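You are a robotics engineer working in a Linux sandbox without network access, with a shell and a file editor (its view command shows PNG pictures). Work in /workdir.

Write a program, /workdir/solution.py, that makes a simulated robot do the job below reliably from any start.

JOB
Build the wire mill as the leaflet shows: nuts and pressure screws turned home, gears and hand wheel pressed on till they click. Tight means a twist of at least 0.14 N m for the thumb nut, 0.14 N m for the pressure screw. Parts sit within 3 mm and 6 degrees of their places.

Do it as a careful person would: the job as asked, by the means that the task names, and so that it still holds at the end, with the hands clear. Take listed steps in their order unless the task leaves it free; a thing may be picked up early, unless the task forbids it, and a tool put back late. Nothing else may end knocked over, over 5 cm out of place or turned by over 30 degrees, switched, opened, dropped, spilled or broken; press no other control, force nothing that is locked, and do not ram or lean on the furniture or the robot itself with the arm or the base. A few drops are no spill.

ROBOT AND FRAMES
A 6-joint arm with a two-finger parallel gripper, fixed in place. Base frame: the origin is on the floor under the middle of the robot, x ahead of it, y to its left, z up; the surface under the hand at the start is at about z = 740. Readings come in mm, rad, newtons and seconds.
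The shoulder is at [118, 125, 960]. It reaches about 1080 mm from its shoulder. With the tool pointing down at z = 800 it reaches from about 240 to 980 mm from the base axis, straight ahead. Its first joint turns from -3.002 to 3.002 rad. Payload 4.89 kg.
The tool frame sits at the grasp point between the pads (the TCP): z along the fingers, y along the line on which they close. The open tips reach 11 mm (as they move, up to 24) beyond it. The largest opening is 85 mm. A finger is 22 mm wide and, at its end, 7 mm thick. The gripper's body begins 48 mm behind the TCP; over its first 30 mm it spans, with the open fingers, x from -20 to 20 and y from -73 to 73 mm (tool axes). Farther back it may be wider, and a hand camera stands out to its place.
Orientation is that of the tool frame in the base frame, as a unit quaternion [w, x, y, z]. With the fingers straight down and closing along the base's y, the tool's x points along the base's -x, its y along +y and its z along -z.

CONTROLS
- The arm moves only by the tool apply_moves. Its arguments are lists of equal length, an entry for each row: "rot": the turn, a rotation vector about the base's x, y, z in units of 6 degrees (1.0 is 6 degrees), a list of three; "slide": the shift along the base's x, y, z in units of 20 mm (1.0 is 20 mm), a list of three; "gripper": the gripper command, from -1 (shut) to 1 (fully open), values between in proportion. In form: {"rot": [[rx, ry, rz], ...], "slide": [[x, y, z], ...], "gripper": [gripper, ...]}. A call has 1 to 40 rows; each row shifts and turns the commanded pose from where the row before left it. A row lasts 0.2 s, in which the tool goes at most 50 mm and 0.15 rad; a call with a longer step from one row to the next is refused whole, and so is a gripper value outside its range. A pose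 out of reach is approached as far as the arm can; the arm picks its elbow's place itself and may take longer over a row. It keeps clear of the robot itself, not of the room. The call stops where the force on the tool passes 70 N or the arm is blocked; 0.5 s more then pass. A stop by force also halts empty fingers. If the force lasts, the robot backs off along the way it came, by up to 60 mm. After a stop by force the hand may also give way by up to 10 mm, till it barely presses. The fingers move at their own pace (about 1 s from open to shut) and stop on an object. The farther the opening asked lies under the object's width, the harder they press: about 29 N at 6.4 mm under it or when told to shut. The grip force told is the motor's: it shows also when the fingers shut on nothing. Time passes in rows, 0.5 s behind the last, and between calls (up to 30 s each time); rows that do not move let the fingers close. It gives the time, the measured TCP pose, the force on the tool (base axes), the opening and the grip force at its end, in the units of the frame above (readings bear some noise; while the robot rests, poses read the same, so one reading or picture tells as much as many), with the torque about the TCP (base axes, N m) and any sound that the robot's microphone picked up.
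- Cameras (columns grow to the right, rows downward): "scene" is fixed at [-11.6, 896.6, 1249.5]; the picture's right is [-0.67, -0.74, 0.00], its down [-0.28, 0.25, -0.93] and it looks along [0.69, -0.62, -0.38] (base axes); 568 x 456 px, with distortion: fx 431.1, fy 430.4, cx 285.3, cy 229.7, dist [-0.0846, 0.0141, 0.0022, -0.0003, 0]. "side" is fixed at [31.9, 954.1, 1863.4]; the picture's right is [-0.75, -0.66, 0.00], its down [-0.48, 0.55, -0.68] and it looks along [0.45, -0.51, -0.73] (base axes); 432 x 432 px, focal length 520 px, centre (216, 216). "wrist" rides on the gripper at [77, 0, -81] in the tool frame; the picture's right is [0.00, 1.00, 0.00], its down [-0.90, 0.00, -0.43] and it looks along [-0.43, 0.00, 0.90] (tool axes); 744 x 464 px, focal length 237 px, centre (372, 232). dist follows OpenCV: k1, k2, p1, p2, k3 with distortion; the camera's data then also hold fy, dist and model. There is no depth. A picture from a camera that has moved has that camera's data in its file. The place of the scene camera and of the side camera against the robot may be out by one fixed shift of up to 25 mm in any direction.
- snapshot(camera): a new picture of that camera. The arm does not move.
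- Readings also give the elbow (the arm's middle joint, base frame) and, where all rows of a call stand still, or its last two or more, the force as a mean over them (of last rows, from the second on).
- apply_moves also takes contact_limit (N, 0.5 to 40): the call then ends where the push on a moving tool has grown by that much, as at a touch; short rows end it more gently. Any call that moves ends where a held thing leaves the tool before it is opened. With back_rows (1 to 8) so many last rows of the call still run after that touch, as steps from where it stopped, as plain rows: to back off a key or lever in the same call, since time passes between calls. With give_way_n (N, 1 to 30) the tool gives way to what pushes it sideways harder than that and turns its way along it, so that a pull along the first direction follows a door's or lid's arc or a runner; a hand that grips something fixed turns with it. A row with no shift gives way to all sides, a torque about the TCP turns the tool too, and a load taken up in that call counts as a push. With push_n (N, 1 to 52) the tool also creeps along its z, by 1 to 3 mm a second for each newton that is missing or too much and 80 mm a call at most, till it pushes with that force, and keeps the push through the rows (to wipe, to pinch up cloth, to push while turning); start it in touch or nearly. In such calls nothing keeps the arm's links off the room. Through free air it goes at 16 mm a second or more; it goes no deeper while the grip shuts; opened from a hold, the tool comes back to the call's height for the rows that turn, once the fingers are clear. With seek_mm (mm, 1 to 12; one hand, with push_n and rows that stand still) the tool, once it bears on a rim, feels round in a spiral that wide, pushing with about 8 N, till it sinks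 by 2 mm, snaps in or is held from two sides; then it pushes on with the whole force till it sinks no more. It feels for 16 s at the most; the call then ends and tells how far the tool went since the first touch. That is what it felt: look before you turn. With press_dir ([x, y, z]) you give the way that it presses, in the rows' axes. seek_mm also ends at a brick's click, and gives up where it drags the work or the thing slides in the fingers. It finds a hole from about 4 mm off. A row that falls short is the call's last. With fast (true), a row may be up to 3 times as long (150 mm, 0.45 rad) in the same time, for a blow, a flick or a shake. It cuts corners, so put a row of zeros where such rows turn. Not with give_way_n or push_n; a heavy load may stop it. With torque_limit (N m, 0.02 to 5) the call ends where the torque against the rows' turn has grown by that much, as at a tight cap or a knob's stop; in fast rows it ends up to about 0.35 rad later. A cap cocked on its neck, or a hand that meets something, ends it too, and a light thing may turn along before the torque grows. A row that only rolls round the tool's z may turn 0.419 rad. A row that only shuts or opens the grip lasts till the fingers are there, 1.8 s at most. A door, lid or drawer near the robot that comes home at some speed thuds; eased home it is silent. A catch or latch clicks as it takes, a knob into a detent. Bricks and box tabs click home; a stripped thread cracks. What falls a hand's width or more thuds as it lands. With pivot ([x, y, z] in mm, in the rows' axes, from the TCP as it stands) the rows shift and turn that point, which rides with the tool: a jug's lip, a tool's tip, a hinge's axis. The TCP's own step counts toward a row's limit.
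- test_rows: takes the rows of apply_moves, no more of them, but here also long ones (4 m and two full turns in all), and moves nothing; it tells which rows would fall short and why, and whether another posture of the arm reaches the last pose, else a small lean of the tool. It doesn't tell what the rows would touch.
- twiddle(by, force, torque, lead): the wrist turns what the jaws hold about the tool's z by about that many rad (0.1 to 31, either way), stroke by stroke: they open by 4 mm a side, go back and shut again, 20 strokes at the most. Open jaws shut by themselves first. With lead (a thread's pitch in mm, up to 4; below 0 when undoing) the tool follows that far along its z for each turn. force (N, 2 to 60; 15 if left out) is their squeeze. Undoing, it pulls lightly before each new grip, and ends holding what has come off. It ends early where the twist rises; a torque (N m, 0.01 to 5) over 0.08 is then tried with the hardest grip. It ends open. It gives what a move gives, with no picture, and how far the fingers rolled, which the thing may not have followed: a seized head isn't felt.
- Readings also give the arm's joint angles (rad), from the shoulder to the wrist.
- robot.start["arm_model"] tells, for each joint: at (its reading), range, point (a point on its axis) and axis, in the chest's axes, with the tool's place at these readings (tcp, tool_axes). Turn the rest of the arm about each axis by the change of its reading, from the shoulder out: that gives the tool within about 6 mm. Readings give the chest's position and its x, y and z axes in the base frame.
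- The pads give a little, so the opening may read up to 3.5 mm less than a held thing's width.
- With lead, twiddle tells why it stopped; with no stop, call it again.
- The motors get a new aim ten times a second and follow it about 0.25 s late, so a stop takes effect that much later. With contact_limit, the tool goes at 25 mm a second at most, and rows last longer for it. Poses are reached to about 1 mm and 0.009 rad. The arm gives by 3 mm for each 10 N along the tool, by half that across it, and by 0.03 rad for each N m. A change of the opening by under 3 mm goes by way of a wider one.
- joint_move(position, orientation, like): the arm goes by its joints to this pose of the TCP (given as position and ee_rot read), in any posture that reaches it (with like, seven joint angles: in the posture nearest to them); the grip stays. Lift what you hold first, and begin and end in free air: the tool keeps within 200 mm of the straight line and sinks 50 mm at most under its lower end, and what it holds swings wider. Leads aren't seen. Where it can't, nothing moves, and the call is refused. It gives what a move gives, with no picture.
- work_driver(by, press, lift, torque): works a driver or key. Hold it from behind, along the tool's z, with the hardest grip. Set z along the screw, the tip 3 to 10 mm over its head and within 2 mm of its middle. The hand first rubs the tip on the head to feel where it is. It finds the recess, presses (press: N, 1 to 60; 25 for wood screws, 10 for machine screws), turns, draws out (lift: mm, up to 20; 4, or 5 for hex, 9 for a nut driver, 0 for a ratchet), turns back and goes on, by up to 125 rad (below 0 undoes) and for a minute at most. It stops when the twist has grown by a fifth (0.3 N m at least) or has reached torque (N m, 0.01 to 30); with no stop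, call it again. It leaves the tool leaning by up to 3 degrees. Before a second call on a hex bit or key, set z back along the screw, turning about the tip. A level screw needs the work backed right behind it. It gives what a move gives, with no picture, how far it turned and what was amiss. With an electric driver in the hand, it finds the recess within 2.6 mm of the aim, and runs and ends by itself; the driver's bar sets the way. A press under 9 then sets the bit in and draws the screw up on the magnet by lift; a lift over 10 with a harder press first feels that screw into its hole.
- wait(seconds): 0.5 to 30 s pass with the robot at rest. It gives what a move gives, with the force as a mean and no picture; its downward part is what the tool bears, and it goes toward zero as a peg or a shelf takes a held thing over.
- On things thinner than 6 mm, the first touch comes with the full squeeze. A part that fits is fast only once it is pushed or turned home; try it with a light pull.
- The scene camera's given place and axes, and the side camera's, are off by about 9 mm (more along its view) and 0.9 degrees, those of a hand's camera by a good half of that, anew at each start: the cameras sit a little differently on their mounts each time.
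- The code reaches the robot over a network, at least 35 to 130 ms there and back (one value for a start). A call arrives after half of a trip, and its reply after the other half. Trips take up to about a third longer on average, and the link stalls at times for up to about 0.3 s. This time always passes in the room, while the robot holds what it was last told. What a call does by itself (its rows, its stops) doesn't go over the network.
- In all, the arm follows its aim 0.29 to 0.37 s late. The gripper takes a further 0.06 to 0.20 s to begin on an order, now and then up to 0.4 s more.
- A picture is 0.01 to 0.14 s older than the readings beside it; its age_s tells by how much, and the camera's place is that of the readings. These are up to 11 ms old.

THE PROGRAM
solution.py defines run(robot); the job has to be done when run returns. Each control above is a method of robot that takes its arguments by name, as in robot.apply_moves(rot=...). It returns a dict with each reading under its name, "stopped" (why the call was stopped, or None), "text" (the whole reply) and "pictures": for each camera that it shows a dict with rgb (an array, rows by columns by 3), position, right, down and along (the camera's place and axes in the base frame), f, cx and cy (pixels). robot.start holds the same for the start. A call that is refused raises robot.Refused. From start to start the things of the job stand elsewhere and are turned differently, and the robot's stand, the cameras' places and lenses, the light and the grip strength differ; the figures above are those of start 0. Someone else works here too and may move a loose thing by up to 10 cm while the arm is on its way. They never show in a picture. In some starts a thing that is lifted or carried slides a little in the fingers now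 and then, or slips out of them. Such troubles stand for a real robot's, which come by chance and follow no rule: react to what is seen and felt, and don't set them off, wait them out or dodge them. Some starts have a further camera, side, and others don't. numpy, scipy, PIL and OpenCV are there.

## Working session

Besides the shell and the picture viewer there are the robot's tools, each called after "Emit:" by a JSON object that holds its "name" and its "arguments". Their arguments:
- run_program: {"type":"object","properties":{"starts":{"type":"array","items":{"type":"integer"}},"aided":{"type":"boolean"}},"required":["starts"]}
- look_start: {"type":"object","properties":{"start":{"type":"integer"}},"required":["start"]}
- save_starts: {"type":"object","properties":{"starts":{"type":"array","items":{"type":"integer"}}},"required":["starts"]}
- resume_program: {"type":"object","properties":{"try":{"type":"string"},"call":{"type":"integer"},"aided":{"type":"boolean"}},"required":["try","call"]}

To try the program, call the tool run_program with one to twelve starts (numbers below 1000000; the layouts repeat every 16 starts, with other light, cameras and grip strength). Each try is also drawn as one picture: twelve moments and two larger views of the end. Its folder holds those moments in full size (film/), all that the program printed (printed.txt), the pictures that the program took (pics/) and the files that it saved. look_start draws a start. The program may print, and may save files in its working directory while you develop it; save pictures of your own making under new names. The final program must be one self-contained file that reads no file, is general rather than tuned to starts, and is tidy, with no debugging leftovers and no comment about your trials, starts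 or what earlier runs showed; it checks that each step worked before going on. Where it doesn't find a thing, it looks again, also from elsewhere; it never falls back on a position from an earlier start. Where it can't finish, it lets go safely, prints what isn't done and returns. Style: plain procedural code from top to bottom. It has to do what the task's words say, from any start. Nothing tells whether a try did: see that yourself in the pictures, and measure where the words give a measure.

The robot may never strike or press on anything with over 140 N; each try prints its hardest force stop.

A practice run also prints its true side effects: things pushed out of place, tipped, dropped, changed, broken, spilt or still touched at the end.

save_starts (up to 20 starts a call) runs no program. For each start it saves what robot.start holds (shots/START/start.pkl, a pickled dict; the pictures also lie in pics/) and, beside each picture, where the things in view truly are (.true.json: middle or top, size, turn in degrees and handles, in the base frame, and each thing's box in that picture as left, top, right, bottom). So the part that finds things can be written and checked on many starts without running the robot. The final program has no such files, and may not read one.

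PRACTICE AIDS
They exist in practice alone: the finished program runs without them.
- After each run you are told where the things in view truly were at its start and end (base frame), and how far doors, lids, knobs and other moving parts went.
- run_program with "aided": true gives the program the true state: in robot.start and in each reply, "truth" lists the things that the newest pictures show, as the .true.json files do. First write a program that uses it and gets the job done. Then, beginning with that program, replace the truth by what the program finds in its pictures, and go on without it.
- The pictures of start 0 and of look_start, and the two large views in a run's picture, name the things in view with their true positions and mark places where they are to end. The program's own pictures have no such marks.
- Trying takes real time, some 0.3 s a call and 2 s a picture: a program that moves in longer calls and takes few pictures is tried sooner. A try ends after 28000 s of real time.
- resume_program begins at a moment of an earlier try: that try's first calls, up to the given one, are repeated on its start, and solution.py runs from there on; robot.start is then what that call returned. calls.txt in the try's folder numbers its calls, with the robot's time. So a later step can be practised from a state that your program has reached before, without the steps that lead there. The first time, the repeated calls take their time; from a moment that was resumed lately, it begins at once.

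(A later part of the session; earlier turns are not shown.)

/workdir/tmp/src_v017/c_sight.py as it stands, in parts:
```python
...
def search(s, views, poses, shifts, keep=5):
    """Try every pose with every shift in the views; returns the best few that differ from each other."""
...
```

```bash
cd /workdir; grep -E 'p(7[0-4]) ' runs/018_start42/log.txt | grep -vE ' there |stroke' | cut -c1-200; grep -nE 'stopped|leant|force stop' runs/018_start42/replies.txt | grep -v 'changed by as much' | grep -vE 'torque' | cut -c1-330 | tail -8; echo; grep -E 'p31[0-6] ' runs/018_start51/log.txt | grep -vE ' there | find |stroke' | cut -c1-200;  awk -F'[# ]' '$2>=899 && $2<=912' runs/018_start51/replies.txt | cut -c1-400
```

```text
 776.7 #407 p71 find pressure screw 0.61 0 0.83 <[126.9,-386.4,28.2] z[-0.0,0.0,1.0] x[0.95,0.3,0.0]>
 776.7 #407 p71 plan pressure screw True 50 68 0.91 0.00 0.00 0.00 <[126.9,-386.4,28.2] z[-0.0,0.0,1.0] x[0.95,0.3,0.0]>
 786.0 #409 p72 confirm pressure screw 0.32 [0.3,0.17] 2.81 1.00 0.31 False <[126.7,-386.1,28.2] z[-0.0,0.0,1.0] x[0.95,0.3,0.0]>
 793.4 #414 p72 gripped pressure screw 50 50.80 [0.24,-0.51,0.3]
 798.7 #417 p73 inhand pressure screw [0.32,0.26,0.17,0.19,0.32] [0.09,0.1,-0.31,0.01,-0.04,0.01] True <[0.6,41.5,173.7] z[-0.0,0.0,1.0] x[1.0,0.01,0.0]>
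 805.6 #423 p73 entered True 4.98 [0.9,-0.5,-1.2]
 823.3 #424 p73 sought -0.62 [1.1,0.8,4.3]
 825.8 #426 p73 felt True 1.00 -0.62 [4.2,1.9,-4.5]
 854.5 #440 p73 twiddle 0.22 None
 861.5 #441 p73 twiddle 0.17 None
 883.9 #450 p73 twiddle 0.22 None
 891.0 #451 p73 twiddle 0.17 None
 906.9 #458 p73 twiddle 0.22 None
 913.9 #459 p73 twiddle 0.17 None
 931.0 #467 p73 twiddle 0.22 None
 938.0 #468 p73 twiddle 0.17 None
 955.3 #476 p73 twiddle 0.22 None
 962.3 #477 p73 twiddle 0.17 None
 978.8 #485 p73 twiddle 0.22 None
 985.8 #486 p73 twiddle 0.17 None
1000.9 #492 p73 twiddle 0.22 None
1008.2 #493 p73 twiddle 0.17 None
1064.2 #511 p73 twiddle 0.22 the twist at the wrist rose to the torque asked for
1065.9 #513 p74 seated pressure screw 1 [0.28,0.28] 2.52 0.73 [-1.5,1.3,0.9] 0.41
1065.9 #513 p74 STEP 15 pressure screw
1065.9 #513 p74 plan pressure screw True 50 68 0.94 0.00 0.00 0.00 <[-8.8,-306.4,40.2] z[-0.0,0.0,1.0] x[1.0,0.01,0.0]>
449:#525 1090.8 apply_moves 3 {'push_n': 8, 'seek_mm': 3, 'press_dir': [-0.0, 0.0, -1.0]} p[0.5,-39.8,160.7] F[-1.6,2.7,-2.5] T[-0.05,-0.07,-0.02] gap 50.3 35.8 mean force: [-0.78, 0.44, 4.5] | the tool went since the first touch: [0.1, 2.3, -5.8] | stopped in row 3: it sank and bears again, or is held from two sides; the comman
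525:#610 1278.7 apply_moves 3 {'push_n': 8, 'seek_mm': 3, 'press_dir': [-0.0, 0.0, -1.0]} p[-9.4,2.5,181.3] F[-0.7,-0.5,1.1] T[0.03,0.03,0.01] gap 17.8 37.0 mean force: [0.14, -0.42, 4.32] | the tool went since the first touch: [-1.5, 2.0, -18.0] | stopped in row 3: it sank and bears again, or is held from two sides; the command

1451.9 #867 p310 seated hand wheel 5 [0.11,0.11] 0.41 0.15 [1.2,-0.5,-1.4] 0.36
1451.9 #867 p310 plan hand wheel True 72 85 2.38 0.00 15.45 0.00 <[-65.4,-225.4,35.0] z[-0.0,-0.99,-0.12] x[0.97,0.02,-0.24]>
1466.2 #869 p311 confirm hand wheel 0.63 [0.63] 2.44 0.98 2.43 False <[-65.6,-223.4,35.0] z[0.01,-0.99,-0.12] x[0.97,0.04,-0.24]>
1472.7 #873 p311 gripped hand wheel 72 71.60 [0.2,0.0,-0.31]
1476.5 #876 p312 inhand hand wheel [0.64,0.31,0.27,0.26,0.37] [-0.1,-1.3,0.5,-0.3,-3.3,-0.4] True <[-0.8,-109.1,50.6] z[-0.01,-1.0,0.0] x[1.0,-0.01,0.06]>
1480.9 #879 p312 entered False 11.93 [0.3,-0.9,-2.4]
1482.3 #880 p312 deep False -0.05 0.00 [-0.9,-1.2,-1.4]
1483.9 #881 p312 pushed -0.15 snap
1487.4 #883 p312 STEP 14 pressure screw
1487.4 #883 p312 plan pressure screw True 50 68 0.94 0.00 0.00 0.00 <[-83.0,-412.3,28.2] z[0.0,0.0,1.0] x[-0.12,-0.99,0.0]>
1496.8 #885 p313 confirm pressure screw 0.38 [0.37,0.2] 3.03 1.00 0.77 False <[-83.4,-411.6,28.2] z[0.0,0.0,1.0] x[-0.12,-0.99,0.0]>
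1503.4 #889 p313 gripped pressure screw 50 50.90 [0.42,-0.3,0.29]
1509.0 #892 p314 inhand pressure screw [0.44,0.28,0.28,0.2,0.44] [-0.05,-0.33,-0.25,-0.2,-0.01,0.01] True <[-4.2,38.2,172.4] z[-0.0,0.0,1.0] x[-0.0,-1.0,0.0]>
1515.2 #897 p314 entered True 4.65 [0.3,-1.2,-0.9]
1529.2 #898 p314 sought -0.35 [0.4,0.7,4.3]
1531.5 #900 p314 felt True 1.66 -0.45 [-2.6,0.1,-1.1]
1541.9 #907 p314 TROUBLE the arm did not get through: out of reach
1544.1 #909 p314 TROUBLE the arm did not get through: out of reach
#899 1530.2 apply_moves 1  p[-8.1,46.8,158.6] F[8.9,14.6,6.0] T[-0.07,-0.02,0.0] gap 50.9 35.1 
#900 1531.5 apply_moves 5 {'contact_limit': 4} p[-9.3,47.2,158.5] F[-2.6,0.1,-1.1] T[0.01,-0.01,0.01] gap 50.9 35.0 stopped in row 3: the force on the tool changed by as much as was asked; the commanded pose now lies on the row's line, as far along as the tool got
#901 1532.5 apply_moves 1  p[-9.3,47.2,158.5] F[-4.7,0.3,-1.2] T[0.01,-0.03,0.02] gap 50.9 35.1 
#902 1534.1 apply_moves 1  p[-9.3,47.2,158.5] F[-0.5,0.4,-0.2] T[-0.01,0.02,-0.02] gap 56.7 0.0 mean force: [-0.12, -0.02, 0.15]
#903 1535.1 apply_moves 1  p[-7.4,47.2,168.3] F[-0.2,0.0,0.1] T[-0.0,-0.02,-0.06] gap 56.7 0.0 
#904 1537.9 apply_moves 10  p[-0.1,40.2,184.6] F[-0.5,0.2,0.4] T[-0.03,-0.02,0.01] gap 60.3 0.1 
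#905 1539.3 apply_moves 6 {'contact_limit': 6} p[-0.6,41.6,180.0] F[-0.5,-0.2,1.0] T[-0.06,-0.02,-0.03] gap 60.3 0.3 stopped in row 4: the force on the tool changed by as much as was asked; the commanded pose now lies on the row's line, as far along as the tool got
#906 1540.3 apply_moves 1  p[-2.7,38.2,176.2] F[-13.7,-7.3,31.0] T[-1.1,0.4,-0.3] gap 64.7 15.5 
#907 1541.9 apply_moves 1  p[0.5,42.9,178.8] F[-7.6,-3.8,30.3] T[-1.1,0.4,-0.2] gap 62.6 11.0 
#908 1543.1 apply_moves 2  p[1.6,44.1,187.8] F[-0.8,-0.4,0.8] T[-0.0,-0.01,0.01] gap 59.9 0.1 
#909 1544.1 apply_moves 1  p[1.6,43.3,179.8] F[1.2,1.3,2.6] T[-0.08,0.06,0.0] gap 59.9 0.0 
#910 1545.3 apply_moves 2  p[2.0,43.4,204.0] F[-0.2,0.5,0.5] T[0.03,-0.03,-0.04] gap 59.9 0.1 
#911 1546.5 apply_moves 2  p[-15.5,8.1,209.7] F[-0.1,-0.1,-0.8] T[-0.02,-0.03,-0.01] gap 84.9 0.0 
```

```bash
cd /workdir; awk -F'[# ]' '$2>=890 && $2<=898' runs/018_start51/replies.txt | cut -c1-500; echo;  awk -F'[# ]' '$2>=416 && $2<=446' runs/018_start42/replies.txt | cut -c1-300
```

```text
#890 1504.8 apply_moves 3  p[-82.0,-410.6,56.0] F[0.5,-0.2,-1.1] T[-0.02,-0.01,-0.07] gap 50.9 35.3 
#891 1509.0 apply_moves 17  p[-4.2,38.9,175.7] F[1.5,1.0,-2.7] T[-0.04,0.02,0.0] gap 50.9 35.3 
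#893 1510.4 apply_moves 1  p[1.3,43.1,177.2] F[0.2,-0.6,-1.6] T[-0.03,-0.03,0.0] gap 50.9 35.7 
#894 1511.6 apply_moves 2 {'contact_limit': 6} p[1.6,43.4,167.3] F[-0.2,-0.5,-2.6] T[-0.02,0.01,0.02] gap 50.9 34.9 
#895 1512.6 apply_moves 1  p[-0.1,42.4,167.0] F[0.1,-0.6,-1.8] T[0.0,0.02,-0.0] gap 50.9 35.3 
#896 1513.6 apply_moves 1  p[0.1,42.6,167.5] F[-0.2,-0.2,-2.2] T[0.01,-0.0,-0.02] gap 50.9 35.4 
#897 1515.2 apply_moves 8 {'contact_limit': 4} p[-0.1,43.5,163.6] F[0.3,-1.2,-0.9] T[-0.04,-0.04,-0.03] gap 50.9 35.5 stopped in row 5: the force on the tool changed by as much as was asked; the commanded pose now lies on the row's line, as far along as the tool got
#898 1529.2 apply_moves 3 {'push_n': 8, 'seek_mm': 3, 'press_dir': [0.0, 0.0, -1.0]} p[-8.1,46.9,158.6] F[10.0,14.7,8.2] T[-0.03,0.08,0.02] gap 50.9 35.0 mean force: [0.35, 0.67, 4.35] | the tool went since the first touch: [-8.8, 4.1, 0.0]

#416 798.7 apply_moves 16  p[0.5,41.2,177.1] F[0.2,-0.3,-1.2] T[0.02,0.03,-0.0] gap 50.8 35.7 
#418 800.0 apply_moves 1  p[0.2,42.3,176.1] F[0.6,0.9,-2.2] T[-0.0,-0.04,0.01] gap 50.8 35.6 
#419 801.1 apply_moves 2 {'contact_limit': 6} p[-0.4,40.8,167.5] F[0.3,-0.0,-2.0] T[0.04,-0.02,-0.01] gap 50.8 35.8 
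#420 802.0 apply_moves 1  p[-0.4,41.0,168.4] F[0.5,-0.2,-2.1] T[0.0,0.01,0.03] gap 50.8 35.6 
#421 802.9 apply_moves 1  p[0.3,42.5,167.2] F[0.1,-0.2,-1.1] T[0.02,0.03,0.02] gap 50.8 35.6 
#422 803.9 apply_moves 1  p[-0.5,41.2,167.7] F[-1.2,0.1,-1.9] T[0.02,-0.04,-0.01] gap 50.8 35.7 
#423 805.6 apply_moves 8 {'contact_limit': 4} p[-0.4,41.5,164.0] F[0.9,-0.5,-1.2] T[0.03,0.03,-0.02] gap 50.8 36.0 stopped in row 5: the force on the tool changed by as much as was asked; the commanded pose now lies on the row's line, as far along as the tool got
#424 823.3 apply_moves 3 {'push_n': 8, 'seek_mm': 3, 'press_dir': [-0.0, 0.0, -1.0]} p[-3.8,44.3,158.4] F[6.8,1.7,-2.4] T[-0.0,-0.11,-0.01] gap 50.8 36.2 mean force: [1.09, 0.85, 4.32] | the tool went since the first touch: [-4.4, 1.9, -0.1]
#425 824.2 apply_moves 1  p[-3.8,44.3,158.4] F[7.7,1.0,-4.3] T[0.02,0.04,0.03] gap 50.8 36.0 
#426 825.8 apply_moves 5 {'contact_limit': 4} p[-3.8,44.2,158.4] F[4.2,1.9,-4.5] T[-0.02,-0.05,-0.01] gap 50.8 35.9 stopped in row 5: the force on the tool changed by as much as was asked; the commanded pose now lies on the row's line, as far along as the tool got
#427 826.7 apply_moves 1  p[-3.8,44.2,158.4] F[2.3,3.2,-5.5] T[-0.2,-0.15,0.02] gap 50.8 35.7 
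#428 828.4 apply_moves 1  p[-3.8,44.2,158.5] F[0.5,-0.0,0.0] T[0.0,0.02,-0.01] gap 56.8 0.1 mean force: [-0.08, 0.14, -0.82]
#429 829.5 apply_moves 1  p[-4.3,43.8,171.3] F[-0.3,-0.6,-0.2] T[0.0,0.03,0.01] gap 56.8 0.0 
#430 836.8 apply_moves 33  p[-1.5,41.2,183.4] F[0.3,-0.0,-0.3] T[-0.02,-0.04,-0.02] gap 59.4 0.2 
#431 838.5 apply_moves 5 {'contact_limit': 6} p[0.5,41.9,161.9] F[-1.3,0.0,4.0] T[-0.15,0.07,-0.06] gap 60.2 0.9 
#432 839.4 apply_moves 1  p[0.4,41.7,161.5] F[-2.2,-0.1,8.6] T[-0.33,0.11,-0.03] gap 60.4 2.8 
#433 840.3 apply_moves 1  p[0.1,41.2,161.1] F[0.6,-2.1,12.4] T[-0.5,0.13,0.03] gap 61.2 4.8 
#434 841.3 apply_moves 1  p[-0.0,41.9,161.0] F[0.2,-3.2,17.6] T[-0.68,0.14,0.06] gap 61.9 5.2 
#435 843.1 apply_moves 7 {'torque_limit': 0.1} p[-3.6,44.3,155.5] F[-4.6,1.4,0.5] T[0.04,0.04,-0.03] gap 50.2 6.3 stopped in row 5: the torque grew by the amount asked; the commanded pose is now the measured one
#436 845.1 apply_moves 3  p[-2.1,44.0,155.4] F[0.8,-1.2,-0.4] T[-0.0,-0.04,-0.01] gap 60.3 0.0 
#437 846.0 apply_moves 1  p[-1.0,42.3,158.6] F[-2.8,1.1,-1.3] T[0.04,0.07,-0.04] gap 60.1 0.1 
#438 846.9 apply_moves 1  p[-0.9,42.2,158.6] F[-4.6,3.3,-1.5] T[0.12,0.05,-0.18] gap 60.1 0.1 
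#439 847.8 apply_moves 1  p[-0.9,42.4,158.5] F[-7.6,2.5,-1.6] T[0.1,0.11,-0.27] gap 60.5 0.4 
#440 854.5 twiddle 0 {'by': 0.9, 'torque': 0.22} p[-2.9,41.9,160.0] F[0.5,0.3,0.2] T[0.02,-0.0,-0.01] gap 74.6 0.1 mean force: [-0.48, -0.63, 0.09] | fingers rolled: 0.908 | strokes: 1
#441 861.5 twiddle 0 {'by': 0.9, 'torque': 0.18} p[-4.5,41.9,160.0] F[0.2,-0.2,-0.2] T[-0.01,-0.02,-0.01] gap 74.6 0.1 mean force: [-0.72, 0.02, 0.25] | fingers rolled: 0.908 | strokes: 1
#442 863.9 apply_moves 6  p[-4.3,42.2,160.2] F[0.0,0.5,-0.2] T[0.02,0.02,0.01] gap 59.7 0.2 
#443 864.8 apply_moves 1  p[-0.9,41.7,159.7] F[-0.3,0.7,0.7] T[-0.01,0.01,-0.05] gap 59.7 0.1 
#444 867.8 apply_moves 7 {'torque_limit': 0.1} p[-3.4,44.4,159.2] F[-9.2,6.3,1.7] T[-0.07,0.08,-0.03] gap 50.9 6.9 
#445 870.7 apply_moves 7  p[-1.2,42.2,159.3] F[-2.6,0.6,-0.6] T[0.04,0.02,-0.12] gap 60.8 0.7 
#446 873.1 apply_moves 7 {'torque_limit': 0.1} p[-4.0,43.6,159.8] F[-0.5,1.5,-0.1] T[0.03,0.07,-0.04] gap 50.5 5.7 stopped in row 6: the held thing left the tool; the commanded pose is now the measured one
```

```bash
cd /workdir; for d in runs/018_start*; do echo "== $d"; awk '/STEP 14 /,/STEP 16 /' $d/log.txt | grep -E 'entered|sought|felt|TROUBLE' | cut -c1-100 | tr '\n' ';' | sed 's/ p[0-9]* / /g; s/ *[0-9]*\.[0-9] #/#/g'; echo; done; echo; grep -h "seek_mm" runs/01[678]_start*/replies.txt | sed -E "s/.*seek_mm': ([0-9]).*p(\[[^]]*\]) F.*touch: (\[[^]]*\])(.*)/\1 \2 \3 \4/" | cut -c1-130 | grep -v "sank and bears" 
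```

```text
== runs/018_start40
#391 entered True -0.87 [0.5,-0.3,-1.7];#393 felt True 0.51 -0.17 [0.1,-0.0,-2.7];#453 entered True 3.88 [0.2,-0.4,-1.1];#454 sought -0.12 [-0.7,0.1,5.5];#456 felt True 1.00 -0.12 [-0.9,-1.0,-3.9];
== runs/018_start41
#437 entered True -0.53 [0.5,0.4,-2.3];#439 felt True 0.50 0.17 [0.0,-0.1,-1.4];#498 entered True -0.02 [0.4,-0.4,-3.2];#500 felt True 0.93 0.38 [-0.4,0.8,-2.7];
== runs/018_start42
#399 TROUBLE the pressure screw slipped out of the fingers;#423 entered True 4.98 [0.9,-0.5,-1.2];#424 sought -0.62 [1.1,0.8,4.3];#426 felt True 1.00 -0.62 [4.2,1.9,-4.5];#524 entered True 5.30 [0.1,0.4,-0.0];#525 sought -0.30 [-0.8,0.4,4.5];#527 felt True 1.00 -0.30 [-0.2,0.7,-2.8];
== runs/018_start43

== runs/018_start44
#500 entered True 5.91 [0.28,0.14,0.2];#501 sought 0.31 [-0.4,-0.3,4.5];#503 felt True 0.54 0.81 [-0.1,0.1,-1.7];#566 entered True -0.07 [1.0,0.1,-2.6];#568 felt True 0.94 0.23 [-0.6,-0.4,-1.7];
== runs/018_start45
#448 TROUBLE the pressure screw slipped out of the fingers;#465 TROUBLE the pressure screw slipped out of the fingers;#485 entered True -0.08 [3.7,2.4,-3.1];#487 felt True 0.89 1.72 [-1.0,-0.3,-2.0];#494 TROUBLE the pressure screw does not turn home;#530 entered True -0.13 [2.8,2.8,-2.4];#532 felt True 0.64 1.07 [1.3,1.0,-1.3];#608 entered True -0.50 [2.2,3.0,-3.7];#610 felt True 0.79 1.13 [-0.3,0.8,-2.6];
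== runs/018_start46
#748 entered True 0.02 [-0.1,-1.1,-2.8];#750 felt True 0.57 1.02 [0.2,-0.4,-1.7];#805 TROUBLE the pressure screw slipped out of the fingers;#827 entered True 0.16 [-0.2,-0.4,-2.4];#829 felt True 0.68 1.23 [0.1,-0.6,-1.7];
== runs/018_start47

== runs/018_start48
#567 entered True -0.36 [3.6,0.2,-2.5];#569 felt True 0.84 0.04 [2.3,1.1,-1.7];#641 entered True 0.79 [-0.3,-0.5,-0.5];#643 felt True 0.51 1.40 [0.8,-0.9,-2.1];
== runs/018_start49
#456 TROUBLE the pressure screw slipped out of the fingers;#472 TROUBLE the pressure screw slipped out of the fingers;#501 entered True 0.20 [-0.5,0.1,-2.6];#503 felt True 0.36 0.90 [-0.9,-0.8,-1.8];#569 entered True 5.90 [0.5,-0.6,0.5];#570 sought 0.17 [0.5,0.2,5.1];#572 felt True 0.69 0.78 [0.4,-0.6,-1.3];
== runs/018_start50

== runs/018_start51
#897 entered True 4.65 [0.3,-1.2,-0.9];#898 sought -0.35 [0.4,0.7,4.3];#900 felt True 1.66 -0.45 [-2.6,0.1,-1.1];#907 TROUBLE the arm did not get through: out of reach;#909 TROUBLE the arm did not get through: out of reach;#964 TROUBLE the arm did not get through: out of reach;

3 [1.0,-0.2,179.2] [1.1, 0.0, -0.1] 
#67 140.2 apply_moves 3 {'push_n': 8, 'seek_mm': 3, 'press_dir': [-0.0, -0.0, -1.0]} p[0.2,-42.3,62.7] F[-1.0,5.2,5.8] T[0.14,-0.0
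3 [1.6,-42.3,123.3] [-0.9, 0.1, -0.3]  | hardest press of base, trunk or arm so far: 77 N | stops so far: 1
3 [-5.0,-7.0,148.4] [-0.5, 0.1, -19.7]  | hardest press of base, trunk or arm so far: 77 N | stops so far: 1 | stopped in row 3: i
3 [-1.2,-71.1,70.5] [11.1, 13.3, -0.1]  | hardest press of base, trunk or arm so far: 77 N | stops so far: 1 | stopped in row 3: i
3 [-0.4,-78.4,51.3] [10.8, 11.8, 0.7]  | heard: snap | hardest press of base, trunk or arm so far: 77 N | stops so far: 1 | stoppe
3 [-0.1,-42.8,158.1] [-0.1, -0.5, -0.3] 
3 [-0.5,-40.9,158.5] [-0.1, -0.1, -0.1] 
3 [-3.8,44.3,158.4] [-4.4, 1.9, -0.1] 
3 [-1.2,-68.2,103.2] [-2.0, 0.4, 0.7] 
3 [-0.5,-42.5,90.5] [-0.5, -0.6, -0.2] 
3 [2.3,-1.7,157.7] [1.1, -0.8, -0.5] 
3 [0.3,0.4,157.6] [1.1, -0.8, -0.6] 
3 [-8.1,46.9,158.6] [-8.8, 4.1, 0.0] 
```

```bash
cd /workdir; grep -h "seek_mm" runs/01[678]_start*/replies.txt | sed -E "s/.*seek_mm': ([0-9]).*p(\[[^]]*\]) F.*touch: (\[[^]]*\])(.*)/\1 \2 \3 \4/" | cut -c1-60 | grep "sank\|stopped in row" | awk '{print $1,$2,$3,$4,$5}' | paste - - - | column -t | head -40; diff tmp/src_v017/j_work.py src/j_work.py | head -90
```

```text
67a68,106
> def seek(step, reach):
>     """Push the held part along its way and feel round for the way in."""
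>     check_grip(follow([S.tool] * 3, push_n=8, seek_mm=reach, press_dir=(S.mill[:3, :3] @ step.way).tolist()))
>     note('sought', way_left(step), S.force)
> 
> 
> def slide_in(step, drop):
>     """Slide the held part on till it is drop mm short of its place. Returns whether it got there."""
>     for _ in range(4):
>         met = touch(shifted(S.tool, step.way * min(max(6, way_left(step) - step.entry + 6), way_left(step) - drop)), 4, 2)
>         note('entered', met, way_left(step), S.force)
>         if way_left(step) < step.entry - 3.5:
>             met = touch(shifted(S.tool, step.way * (way_left(step) - drop)), 8)
>             note('deep', met, way_left(step), drop, S.force)
>             if not met or way_left(step) < drop + 2.5:
>                 return True
>         seek(step, 3)
>         if not drop + 2.5 < way_left(step) < step.entry - 3.5:
>             break
>     return way_left(step) < drop + 2.5
> 
> 
> def stand_in(step):
>     """Lower a screw till it touches. Returns whether its tip is in the hole, where it is held from the side."""
>     met = touch(shifted(S.tool, (way_left(step) + 6) * step.way), 4, 2)
>     note('entered', met, way_left(step), S.force)
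>     for again in (False, True) if met else ():
>         if again or way_left(step) > 2:
>             seek(step, 3 + 3 * again)
>         eased = shifted(S.tool, Z)
>         go(eased)
>         held = touch(eased @ pose(4 * Y), 4, 1)
>         note('felt', held, apart(S.tool, eased)[0], way_left(step), S.force)
>         go(shifted(eased, -Z))
>         if held:
>             return True
>     return False
> 
> 
77,95c116,119
<         if step.lead > 20:
<             touch(short_by(step.entry + 3), 6)
<         else:
<             go(short_by(step.entry + 3), step=6)
<         aim(short_by(step.entry + 3))
<         for _ in range(4):
<             met = touch(short_by(max(plan.drop, min(step.entry - 6, way_left(step) - 6))), 4, 2)
<             note('entered', met, way_left(step), S.force)
<             if way_left(step) < step.entry - 3.5:
<                 met = touch(shifted(S.tool, step.way * (way_left(step) - plan.drop)), 8)
<                 note('deep', met, way_left(step), plan.drop, S.force)
<                 if not met or way_left(step) < plan.drop + 2.5:
<                     return
<             check_grip(follow([S.tool] * 3, push_n=8, seek_mm=3, press_dir=(S.mill[:3, :3] @ step.way).tolist()))
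<             note('sought', way_left(step), S.force)
<             if way_left(step) < plan.drop + 2.5:
<                 return
<             if way_left(step) > step.entry - 3.5:
<                 break
---
>         if not touch(short_by(step.entry + 3), 6):
>             aim(short_by(step.entry + 3))
>         if stand_in(step) if step.name == "pressure screw" else slide_in(step, plan.drop):
>             return
309c333
<     S.robot, S.mill, S.mount = robot, pose(752 * Z), np.eye(4)
---
>     S.robot, S.reply, S.mill, S.mount = robot, robot.start, pose(752 * Z), np.eye(4)bash: column: command not found
```

```bash
cd /workdir; cat > tmp/t51.py <<'E'
import glob,re,collections,numpy as np
HOME={'bearing':42,'grooved roll':51,'red block':67,'plain roll':84,'black block':95,'top plate':135.5,'thumb nut':128,'pressure screw':130,'pinion':162,'white gear':84,'black gear':51,'hand wheel':51}
YS={0:42,1:-42,3:42,4:-42,6:42,7:-42,9:42,10:-42,14:42,15:-42}
R=collections.defaultdict(list)
for d in sorted(glob.glob('/workdir/runs/01[678]_start*')):
    L=open(d+'/log.txt').read().split('\n'); st=0
    for i,l in enumerate(L):
        if ' STEP ' in l: st=int(l.split()[4])
        m=re.search(r'seated ([a-z ]+) (\d) \[([\d.]+),([\d.]+)\] ([\d.]+) ([\d.]+) (\S+) (\S+)',l)
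        if m:
            tr=[np.array(eval(x)) for x in re.findall(r'\[[^\]]*\]',L[i+1])] if 'true' in L[i+1] else None
            if tr is None: continue
            ok=any(abs(p[2]-HOME[m[1]])<3 and abs(p[0])<24 and (st not in YS or abs(p[1]-YS[st])<3) for p in tr)
            R[m[1],ok].append((float(m[5]),float(m[6]),int(m[2]),d[14:].replace('_start','/'),l.split()[2]))
for k in sorted(R):
    v=sorted(R[k],reverse=not k[1]); print(k,len(v),'med %.2f'%np.median([x[0] for x in v]),' '.join('%.2f/%.2f/%d(%s %s)'%x for x in v[:4]), 'colour', ('min %.2f'%min(x[1] for x in v)) if k[1] else 'max %.2f'%max(x[1] for x in v))
E
python tmp/t51.py
```

```text
('bearing', False) 1 med 1.06 1.06/0.00/3(018/49 p25) colour max 0.00
('bearing', True) 48 med 2.59 2.25/0.70/1(017/34 p22) 2.34/0.65/1(018/45 p19) 2.34/0.69/1(017/34 p19) 2.43/0.65/1(017/29 p19) colour min 0.59
('black block', False) 9 med 1.15 1.30/0.45/1(018/43 p49) 1.28/0.40/3(018/49 p65) 1.21/0.38/3(018/43 p48) 1.17/0.41/3(018/49 p59) colour max 0.65
('black block', True) 45 med 2.43 2.17/0.89/1(017/34 p40) 2.24/0.87/1(017/23 p43) 2.24/0.87/1(018/44 p61) 2.25/0.90/1(017/39 p47) colour min 0.72
('black gear', False) 3 med 1.12 1.22/0.64/5(018/46 p135) 1.12/0.65/5(018/46 p140) 0.31/0.20/5(018/43 p284) colour max 0.65
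('grooved roll', False) 4 med 0.93 1.04/0.17/3(018/46 p32) 0.93/0.27/3(018/44 p29) 0.92/0.13/3(018/50 p32) 0.89/0.17/3(018/45 p28) colour max 0.27
('grooved roll', True) 24 med 2.29 1.85/0.54/1(018/46 p35) 2.07/0.34/1(018/47 p30) 2.08/0.32/1(018/49 p33) 2.09/0.51/1(017/34 p25) colour min 0.30
('hand wheel', False) 3 med 1.10 1.12/0.60/5(018/46 p151) 1.10/0.61/5(018/46 p156) 0.41/0.15/5(018/51 p310) colour max 0.61
('pinion', False) 3 med 0.77 0.82/0.07/3(018/46 p172) 0.77/0.07/3(018/42 p83) 0.76/0.05/3(018/44 p106) colour max 0.07
('pinion', True) 20 med 2.58 2.19/0.51/1(017/34 p64) 2.22/0.52/1(017/35 p76) 2.26/0.56/1(017/28 p73) 2.32/0.55/1(017/29 p64) colour min 0.28
('plain roll', False) 2 med 1.04 1.09/0.36/3(018/48 p43) 0.99/0.35/3(018/44 p52) colour max 0.36
('plain roll', True) 24 med 2.35 1.99/0.55/1(017/34 p34) 2.11/0.56/1(018/43 p42) 2.12/0.39/1(017/35 p42) 2.14/0.56/1(017/28 p39) colour min 0.38
('pressure screw', False) 25 med 2.91 3.03/0.80/1(018/48 p104) 3.02/0.80/1(018/42 p77) 3.00/0.83/1(018/44 p97) 2.99/0.83/1(017/32 p65) colour max 0.88
('pressure screw', True) 19 med 2.94 2.52/0.73/1(018/42 p74) 2.53/0.86/1(017/34 p61) 2.78/0.84/1(017/29 p58) 2.81/0.82/1(017/28 p70) colour min 0.67
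('red block', False) 3 med 1.20 1.20/0.04/3(018/46 p44) 1.20/0.00/3(018/44 p41) 0.87/0.00/3(018/45 p37) colour max 0.04
('red block', True) 48 med 2.36 1.86/0.83/1(017/34 p31) 2.00/0.82/1(017/34 p28) 2.10/0.89/1(017/39 p38) 2.19/0.87/1(017/38 p28) colour min 0.73
('thumb nut', False) 4 med 0.53 0.65/0.01/3(018/44 p70) 0.53/0.04/3(018/43 p64) 0.52/0.01/3(018/47 p64) 0.50/0.06/3(018/51 p60) colour max 0.06
('thumb nut', True) 45 med 2.50 2.26/0.69/1(017/34 p46) 2.28/0.79/1(018/41 p54) 2.39/0.86/1(017/33 p46) 2.40/0.80/1(018/49 p71) colour min 0.44
('top plate', False) 2 med 0.81 0.82/0.15/3(018/46 p74) 0.80/0.14/3(018/41 p48) colour max 0.15
('top plate', True) 23 med 2.65 2.18/0.27/1(018/43 p55) 2.36/0.49/1(017/35 p51) 2.36/0.73/1(017/34 p43) 2.47/0.38/1(017/28 p48) colour min 0.27
('white gear', False) 3 med 0.36 0.70/0.34/2(018/43 p84) 0.36/0.39/1(018/44 p86) 0.31/0.78/1(018/48 p83) colour max 0.78
```

```bash
cd /workdir; awk -F'[# ]+' '$3>=476 && $3<=532' runs/018_start45/log.txt | grep -vE ' there | find ' | cut -c1-200; awk -F'[# ]' '$2>=484 && $2<=495' runs/018_start45/replies.txt | cut -c1-330
```

```text
 968.6 #479 p86 gripped pressure screw 50 50.50 [-0.24,-0.2,0.16]
 973.3 #482 p87 inhand pressure screw [0.26,0.15,0.19,0.2,0.27] [0.09,-0.18,-0.04,0.28,-0.0,0.0] True <[1.7,42.2,173.6] z[-0.0,-0.01,1.0] x[-1.0,0.0,-0.0]>
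 977.7 #485 p87 entered True -0.08 [3.7,2.4,-3.1]
 980.4 #487 p87 felt True 0.89 1.72 [-1.0,-0.3,-2.0]
 995.5 #493 p87 stroke 0 0.33 48.70 0.00 [0.2,0.1,0.1] [-0.03 0.01 -0.01] -60.34 None
 997.4 #494 p87 TROUBLE the pressure screw does not turn home
#484 975.8 apply_moves 2 {'contact_limit': 6} p[-0.1,38.9,168.6] F[0.1,0.3,-1.6] T[0.05,-0.03,-0.01] gap 50.5 39.0 
#485 977.7 apply_moves 8 {'contact_limit': 4} p[0.0,38.9,160.4] F[3.7,2.4,-3.1] T[0.01,0.09,-0.01] gap 50.5 38.7 stopped in row 7: the force on the tool changed by as much as was asked; the commanded pose now lies on the row's line, as far along as the tool got
#486 978.7 apply_moves 1  p[-0.4,38.9,162.1] F[1.4,1.5,-1.9] T[0.01,-0.05,-0.01] gap 50.5 38.5 
#487 980.4 apply_moves 5 {'contact_limit': 4} p[0.4,38.9,162.2] F[-1.0,-0.3,-2.0] T[-0.03,0.03,-0.0] gap 50.5 39.2 stopped in row 5: the force on the tool changed by as much as was asked; the commanded pose now lies on the row's line, as far along as the tool got
#488 981.3 apply_moves 1  p[0.4,38.7,161.3] F[-0.1,-0.2,-1.0] T[-0.01,0.04,-0.0] gap 50.5 38.0 
#489 982.4 apply_moves 1  p[0.4,38.8,161.3] F[-0.3,0.2,0.4] T[0.01,-0.01,0.02] gap 57.6 0.0 mean force: [0.05, 0.22, -0.34]
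#490 983.4 apply_moves 1  p[0.6,33.3,168.8] F[-0.6,-0.5,0.4] T[0.05,-0.01,-0.01] gap 57.6 0.1 
#491 991.0 apply_moves 34  p[0.6,42.4,184.1] F[-0.5,0.9,0.1] T[-0.05,-0.02,-0.02] gap 60.1 0.2 heard: thud
#492 992.9 apply_moves 6 {'contact_limit': 6} p[0.0,41.8,159.2] F[-0.1,0.2,0.2] T[0.02,0.0,-0.01] gap 60.1 0.0 
#493 995.5 apply_moves 7 {'torque_limit': 0.1} p[0.0,41.7,158.7] F[0.2,0.1,0.1] T[-0.03,0.01,-0.01] gap 48.7 0.0 
#494 997.4 apply_moves 5  p[-0.1,41.7,202.9] F[0.6,0.3,-0.6] T[0.01,0.01,0.01] gap 60.3 0.1 
#495 998.5 apply_moves 2  p[1.0,42.6,228.5] F[-0.5,-0.5,0.1] T[-0.0,0.04,0.01] gap 60.3 0.0 
```

```bash
cd /workdir; for d in runs/01[678]_start*; do grep -B0 -E 'TROUBLE|bumped' $d/log.txt | grep -vFf <(grep DROP $d/log.txt | awk '{print $2" "$3" TROUBLE"}'; echo zzzz) | grep -E 'slipped|missed|bumped' | while read t n p rest; do echo "${d#runs/} $n $rest :: $(grep "^$n " $d/replies.txt | cut -c1-170 | sed 's/F\[.*gap/gap/')"; done; done
```

```text
016_start16 #64 TROUBLE the bearing slipped out of the fingers :: #64 137.0 apply_moves 14  p[13.5,-86.5,167.8] gap 0.0 18.7 stopped in row 8: the held thing left the tool; the commanded pose is now 
016_start17 #55 TROUBLE the bearing slipped out of the fingers :: #55 112.4 apply_moves 3  p[-211.0,15.1,46.9] gap 0.1 20.8 
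016_start17 #200 TROUBLE the top plate slipped out of the fingers :: #200 342.8 apply_moves 40  p[14.8,226.3,113.2] gap 0.1 31.9 stopped in row 15: the held thing left the tool; the commanded pose is now the
016_start17 #340 TROUBLE the black gear slipped out of the fingers :: #340 651.7 apply_moves 3  p[-150.4,-294.0,60.1] gap 0.1 1.8 
016_start19 #171 TROUBLE the black block slipped out of the fingers :: #171 297.4 apply_moves 11  p[-119.8,-54.3,142.9] gap 0.1 26.8 stopped in row 7: the held thing left the tool; the commanded pose is n
016_start24 #309 TROUBLE the white gear slipped out of the fingers :: #309 608.6 apply_moves 12  p[-40.4,-159.2,120.5] gap 0.3 23.8 stopped in row 10: the held thing left the tool; the commanded pose is no
016_start24 #412 TROUBLE the pressure screw slipped out of the fingers :: #412 777.0 apply_moves 3  p[-89.5,-128.3,73.9] gap 0.0 24.9 stopped in row 3: the held thing left the tool; the commanded pose is now 
016_start26 #354 TROUBLE the black gear slipped out of the fingers :: #354 658.4 apply_moves 10  p[-28.8,-147.5,104.5] gap 0.1 19.0 stopped in row 9: the held thing left the tool; the commanded pose is now
017_start35 #104 TROUBLE the red block slipped out of the fingers :: #104 188.4 apply_moves 14  p[15.5,112.5,141.1] gap 0.0 18.2 stopped in row 8: the held thing left the tool; the commanded pose is now t
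017_start35 #377 TROUBLE the pressure screw slipped out of the fingers :: #377 742.8 apply_moves 3  p[-82.9,-412.3,54.3] gap 10.6 22.1 stopped in row 3: the held thing left the tool; the commanded pose is now 
017_start36 #40 TROUBLE the bearing slipped out of the fingers :: #40 85.2 apply_moves 13  p[-131.5,188.9,94.5] gap 0.2 17.6 stopped in row 8: the held thing left the tool; the commanded pose is now the
017_start36 #205 TROUBLE the fingers missed the black block :: #205 370.9 apply_moves 3  p[-136.6,63.4,72.4] gap 38.1 0.1 
017_start37 #444 TROUBLE the pressure screw slipped out of the fingers :: #444 908.8 apply_moves 13  p[-17.7,-214.0,114.6] gap 0.1 13.9 stopped in row 8: the held thing left the tool; the commanded pose is no
017_start37 #462 TROUBLE the pressure screw slipped out of the fingers :: #462 935.5 apply_moves 19  p[-0.4,-285.3,92.9] gap 0.0 14.0 stopped in row 7: the held thing left the tool; the commanded pose is now 
018_start45 #140 TROUBLE the red block slipped out of the fingers :: #140 285.0 apply_moves 16  p[-94.0,140.8,128.3] gap 0.0 31.9 stopped in row 11: the held thing left the tool; the commanded pose is now 
018_start46 #62 TROUBLE the fingers missed the bearing :: #62 126.2 apply_moves 3  p[-30.4,-100.5,65.5] gap 48.6 0.1 
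018_start47 #56 bumped 8.34 [0.0,0.5,-0.6] :: #56 121.4 apply_moves 5 {'contact_limit': 5} p[32.4,102.2,41.4] gap 48.1 0.0 stopped in row 5: the force on the tool changed by as much 
018_start48 #72 TROUBLE the bearing slipped out of the fingers :: #72 151.4 apply_moves 3  p[-112.2,-79.7,53.0] gap 0.2 8.1 
018_start48 #285 TROUBLE the fingers missed the thumb nut :: #285 515.1 apply_moves 3  p[-251.6,10.8,41.7] gap 36.7 0.0 
018_start48 #473 TROUBLE the black gear slipped out of the fingers :: #473 937.1 apply_moves 3  p[-150.4,-295.5,58.4] gap 0.0 15.5 
018_start51 #399 bumped 5.80 [-0.6,-0.4,0.2] :: #399 724.2 apply_moves 4 {'contact_limit': 5} p[-49.3,-28.2,44.9] gap 29.3 0.1 stopped in row 4: the force on the tool changed by as m
```

```bash
cd /workdir; grep -nE -A1 '#(47[0-9]|48[0-9]|5[0-3][0-9]) ' runs/018_start45/log.txt | grep -vE ' there |stroke|^--' | cut -c1-200 | head -40; awk -F'[# ]' '$2>=479 && $2<=483' runs/018_start45/replies.txt | cut -c1-230;  awk -F'[# ]' '$2>=528 && $2<=540' runs/018_start45/replies.txt | cut -c1-200
```

```text
290: 948.5 #473 p85 find pressure screw 0.30 0 0.58 <[61.7,-133.1,19.2] z[0.38,-0.5,-0.78] x[0.89,0.43,0.16]>
291: 948.5 #473 p85 plan pressure screw True 50 60 2.13 0.00 21.35 37.50 <[-9.5,-250.1,24.3] z[0.13,0.85,0.52] x[-0.99,0.16,0.0]>
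292: 961.9 #475 p86 confirm pressure screw 0.23 [0.22,0.11] 2.40 0.33 0.82 False <[-9.8,-250.7,24.3] z[0.14,0.84,0.52] x[-0.99,0.17,0.0]>
293-      err [-77.1,-122.7,-0.1] tilt 58
294: 968.6 #479 p86 gripped pressure screw 50 50.50 [-0.24,-0.2,0.16]
295: 973.3 #482 p87 inhand pressure screw [0.26,0.15,0.19,0.2,0.27] [0.09,-0.18,-0.04,0.28,-0.0,0.0] True <[1.7,42.2,173.6] z[-0.0,-0.01,1.0] x[-1.0,0.0,-0.0]>
296-      err [-63.1,184.5,141.1] tilt 58
297: 977.7 #485 p87 entered True -0.08 [3.7,2.4,-3.1]
298: 980.4 #487 p87 felt True 0.89 1.72 [-1.0,-0.3,-2.0]
301:1015.8 #505 p92 seated pressure screw 3 [0.1,0.0] 0.69 0.33 [0.5,-0.21,-0.17] 0.51
302-      true 
304:1015.8 #505 p92 find pressure screw 0.60 0 0.78 <[-28.0,102.1,6.4] z[-0.0,-0.0,-1.0] x[-0.34,-0.94,0.0]>
305:1015.8 #505 p92 find pressure screw 0.30 0 0.51 <[59.0,-127.6,24.2] z[-0.38,0.77,0.52] x[-0.77,-0.57,0.29]>
306:1015.8 #505 p92 find pressure screw 0.21 1.22 0.27 <[154.4,94.9,16.9] z[-0.92,-0.08,-0.38] x[0.29,0.51,-0.81]>
307:1015.8 #505 p92 find pressure screw 0.12 1.22 0.26 <[161.2,-8.1,15.9] z[-0.89,0.16,-0.42] x[0.36,-0.29,-0.89]>
308:1015.8 #505 p92 plan pressure screw False 50 68 1.35 0.00 6.35 52.50 <[59.0,-127.6,24.2] z[-0.38,0.77,0.52] x[-0.9,-0.44,0.0]>
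309:1045.2 #507 p93 confirm pressure screw 0.33 [0.34,0.25] 1.99 0.87 2.52 False <[58.6,-129.0,24.2] z[-0.35,0.78,0.52] x[-0.91,-0.41,-0.0]>
310-      err [-0.33,0.09,-0.18] tilt 58
311:1051.7 #511 p93 gripped pressure screw 50 50.80 [0.03,0.14,-0.63]
312:1056.4 #514 p94 inhand pressure screw [0.37,0.42,0.36,0.28,0.42] [-0.08,0.06,0.19,0.9,0.05,0.1] True <[-119.9,-90.7,60.7] z[0.0,-0.01,1.0] x[-1.0,-0.01,0.0]>
313-      err [0.2,-0.1,1.2] tilt 1
314:1063.1 #518 p94 plan pressure screw True 50 68 0.94 0.00 0.00 0.00 <[-120.0,-90.0,40.2] z[-0.0,0.0,1.0] x[-1.0,-0.0,-0.0]>
315:1070.2 #520 p95 confirm pressure screw 0.32 [0.33,0.15] 2.93 1.00 0.84 False <[-120.7,-89.5,40.2] z[-0.0,0.0,1.0] x[-1.0,-0.0,-0.0]>
316-      err [-0.52,0.82,-0.33] tilt 0
318:1076.9 #524 p95 gripped pressure screw 50 50.80 [-0.2,0.02,0.25]
319:1081.2 #527 p96 inhand pressure screw [0.37,0.25,0.22,0.18,0.36] [0.04,-0.01,-0.13,-0.01,-0.02,0.04] True <[1.3,42.1,174.4] z[0.0,0.0,1.0] x[-1.0,0.0,0.0]>
320-      err [0.39,0.39,-0.17] tilt 0
321:1085.7 #530 p96 entered True -0.13 [2.8,2.8,-2.4]
322:1088.2 #532 p96 felt True 0.64 1.07 [1.3,1.0,-1.3]
#479 968.6 apply_moves 1  p[-9.0,-248.7,29.8] F[0.7,-1.1,0.7] T[-0.04,-0.03,-0.02] gap 50.5 39.1 mean force: [-0.22, 0.13, 0.11]
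#480 969.9 apply_moves 3  p[-8.9,-249.9,53.2] F[-0.2,0.2,-2.6] T[0.01,-0.01,-0.01] gap 50.5 39.0 
#481 973.3 apply_moves 13  p[1.6,38.9,178.5] F[-0.6,-0.3,-1.4] T[-0.02,-0.0,0.01] gap 50.5 38.7 
#483 974.6 apply_moves 1  p[-1.0,39.3,178.6] F[0.1,0.0,-2.2] T[0.05,-0.01,0.02] gap 50.5 38.7 
#528 1082.4 apply_moves 1  p[-0.1,41.9,176.4] F[0.5,0.4,-1.3] T[0.0,-0.02,-0.02] gap 50.8 39.2 
#529 1083.6 apply_moves 2 {'contact_limit': 6} p[-0.6,41.6,167.6] F[-0.4,1.0,-2.0] T[-0.01,-0.03,0.03] gap 50.8 38.6 
#530 1085.7 apply_moves 8 {'contact_limit': 4} p[0.1,42.0,158.6] F[2.8,2.8,-2.4] T[0.0,-0.03,-0.02] gap 50.8 38.6 stopped in row 7: the force on the tool changed by as much as was asked; the commanded
#531 1086.6 apply_moves 1  p[0.1,42.0,158.6] F[2.8,2.5,-4.2] T[-0.01,-0.01,0.01] gap 50.8 39.0 
#532 1088.2 apply_moves 5 {'contact_limit': 4} p[-0.5,42.1,159.8] F[1.3,1.0,-1.3] T[0.01,-0.02,0.0] gap 50.8 38.6 stopped in row 5: the force on the tool changed by as much as was asked; the commanded
#533 1089.2 apply_moves 1  p[-0.4,42.3,158.6] F[-0.1,-0.2,-0.5] T[-0.05,0.01,0.01] gap 50.8 39.3 
#534 1090.3 apply_moves 1  p[-0.5,42.3,158.7] F[-0.1,0.3,-0.0] T[-0.03,0.02,-0.01] gap 57.4 0.1 mean force: [0.03, -0.02, 0.0]
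#535 1091.2 apply_moves 1  p[0.0,41.4,168.4] F[-0.1,0.6,0.3] T[0.02,0.01,0.01] gap 57.4 0.1 
#536 1094.0 apply_moves 10  p[0.6,42.7,184.7] F[-0.1,1.0,-0.4] T[-0.01,-0.0,-0.0] gap 60.0 0.1 
#537 1095.9 apply_moves 6 {'contact_limit': 6} p[-1.0,41.8,158.8] F[0.1,-0.2,-0.1] T[-0.01,0.01,-0.02] gap 60.0 0.0 
#538 1096.9 apply_moves 1  p[0.4,41.5,158.5] F[-0.3,1.3,-0.7] T[-0.01,-0.0,0.02] gap 60.0 0.1 
#539 1097.8 apply_moves 1  p[0.2,41.7,159.6] F[0.0,-0.5,0.8] T[0.04,0.04,0.01] gap 60.0 0.0 
#540 1100.4 apply_moves 7 {'torque_limit': 0.1} p[-0.8,41.9,159.5] F[-1.6,-1.4,1.4] T[-0.01,-0.01,0.05] gap 51.0 6.8 
```

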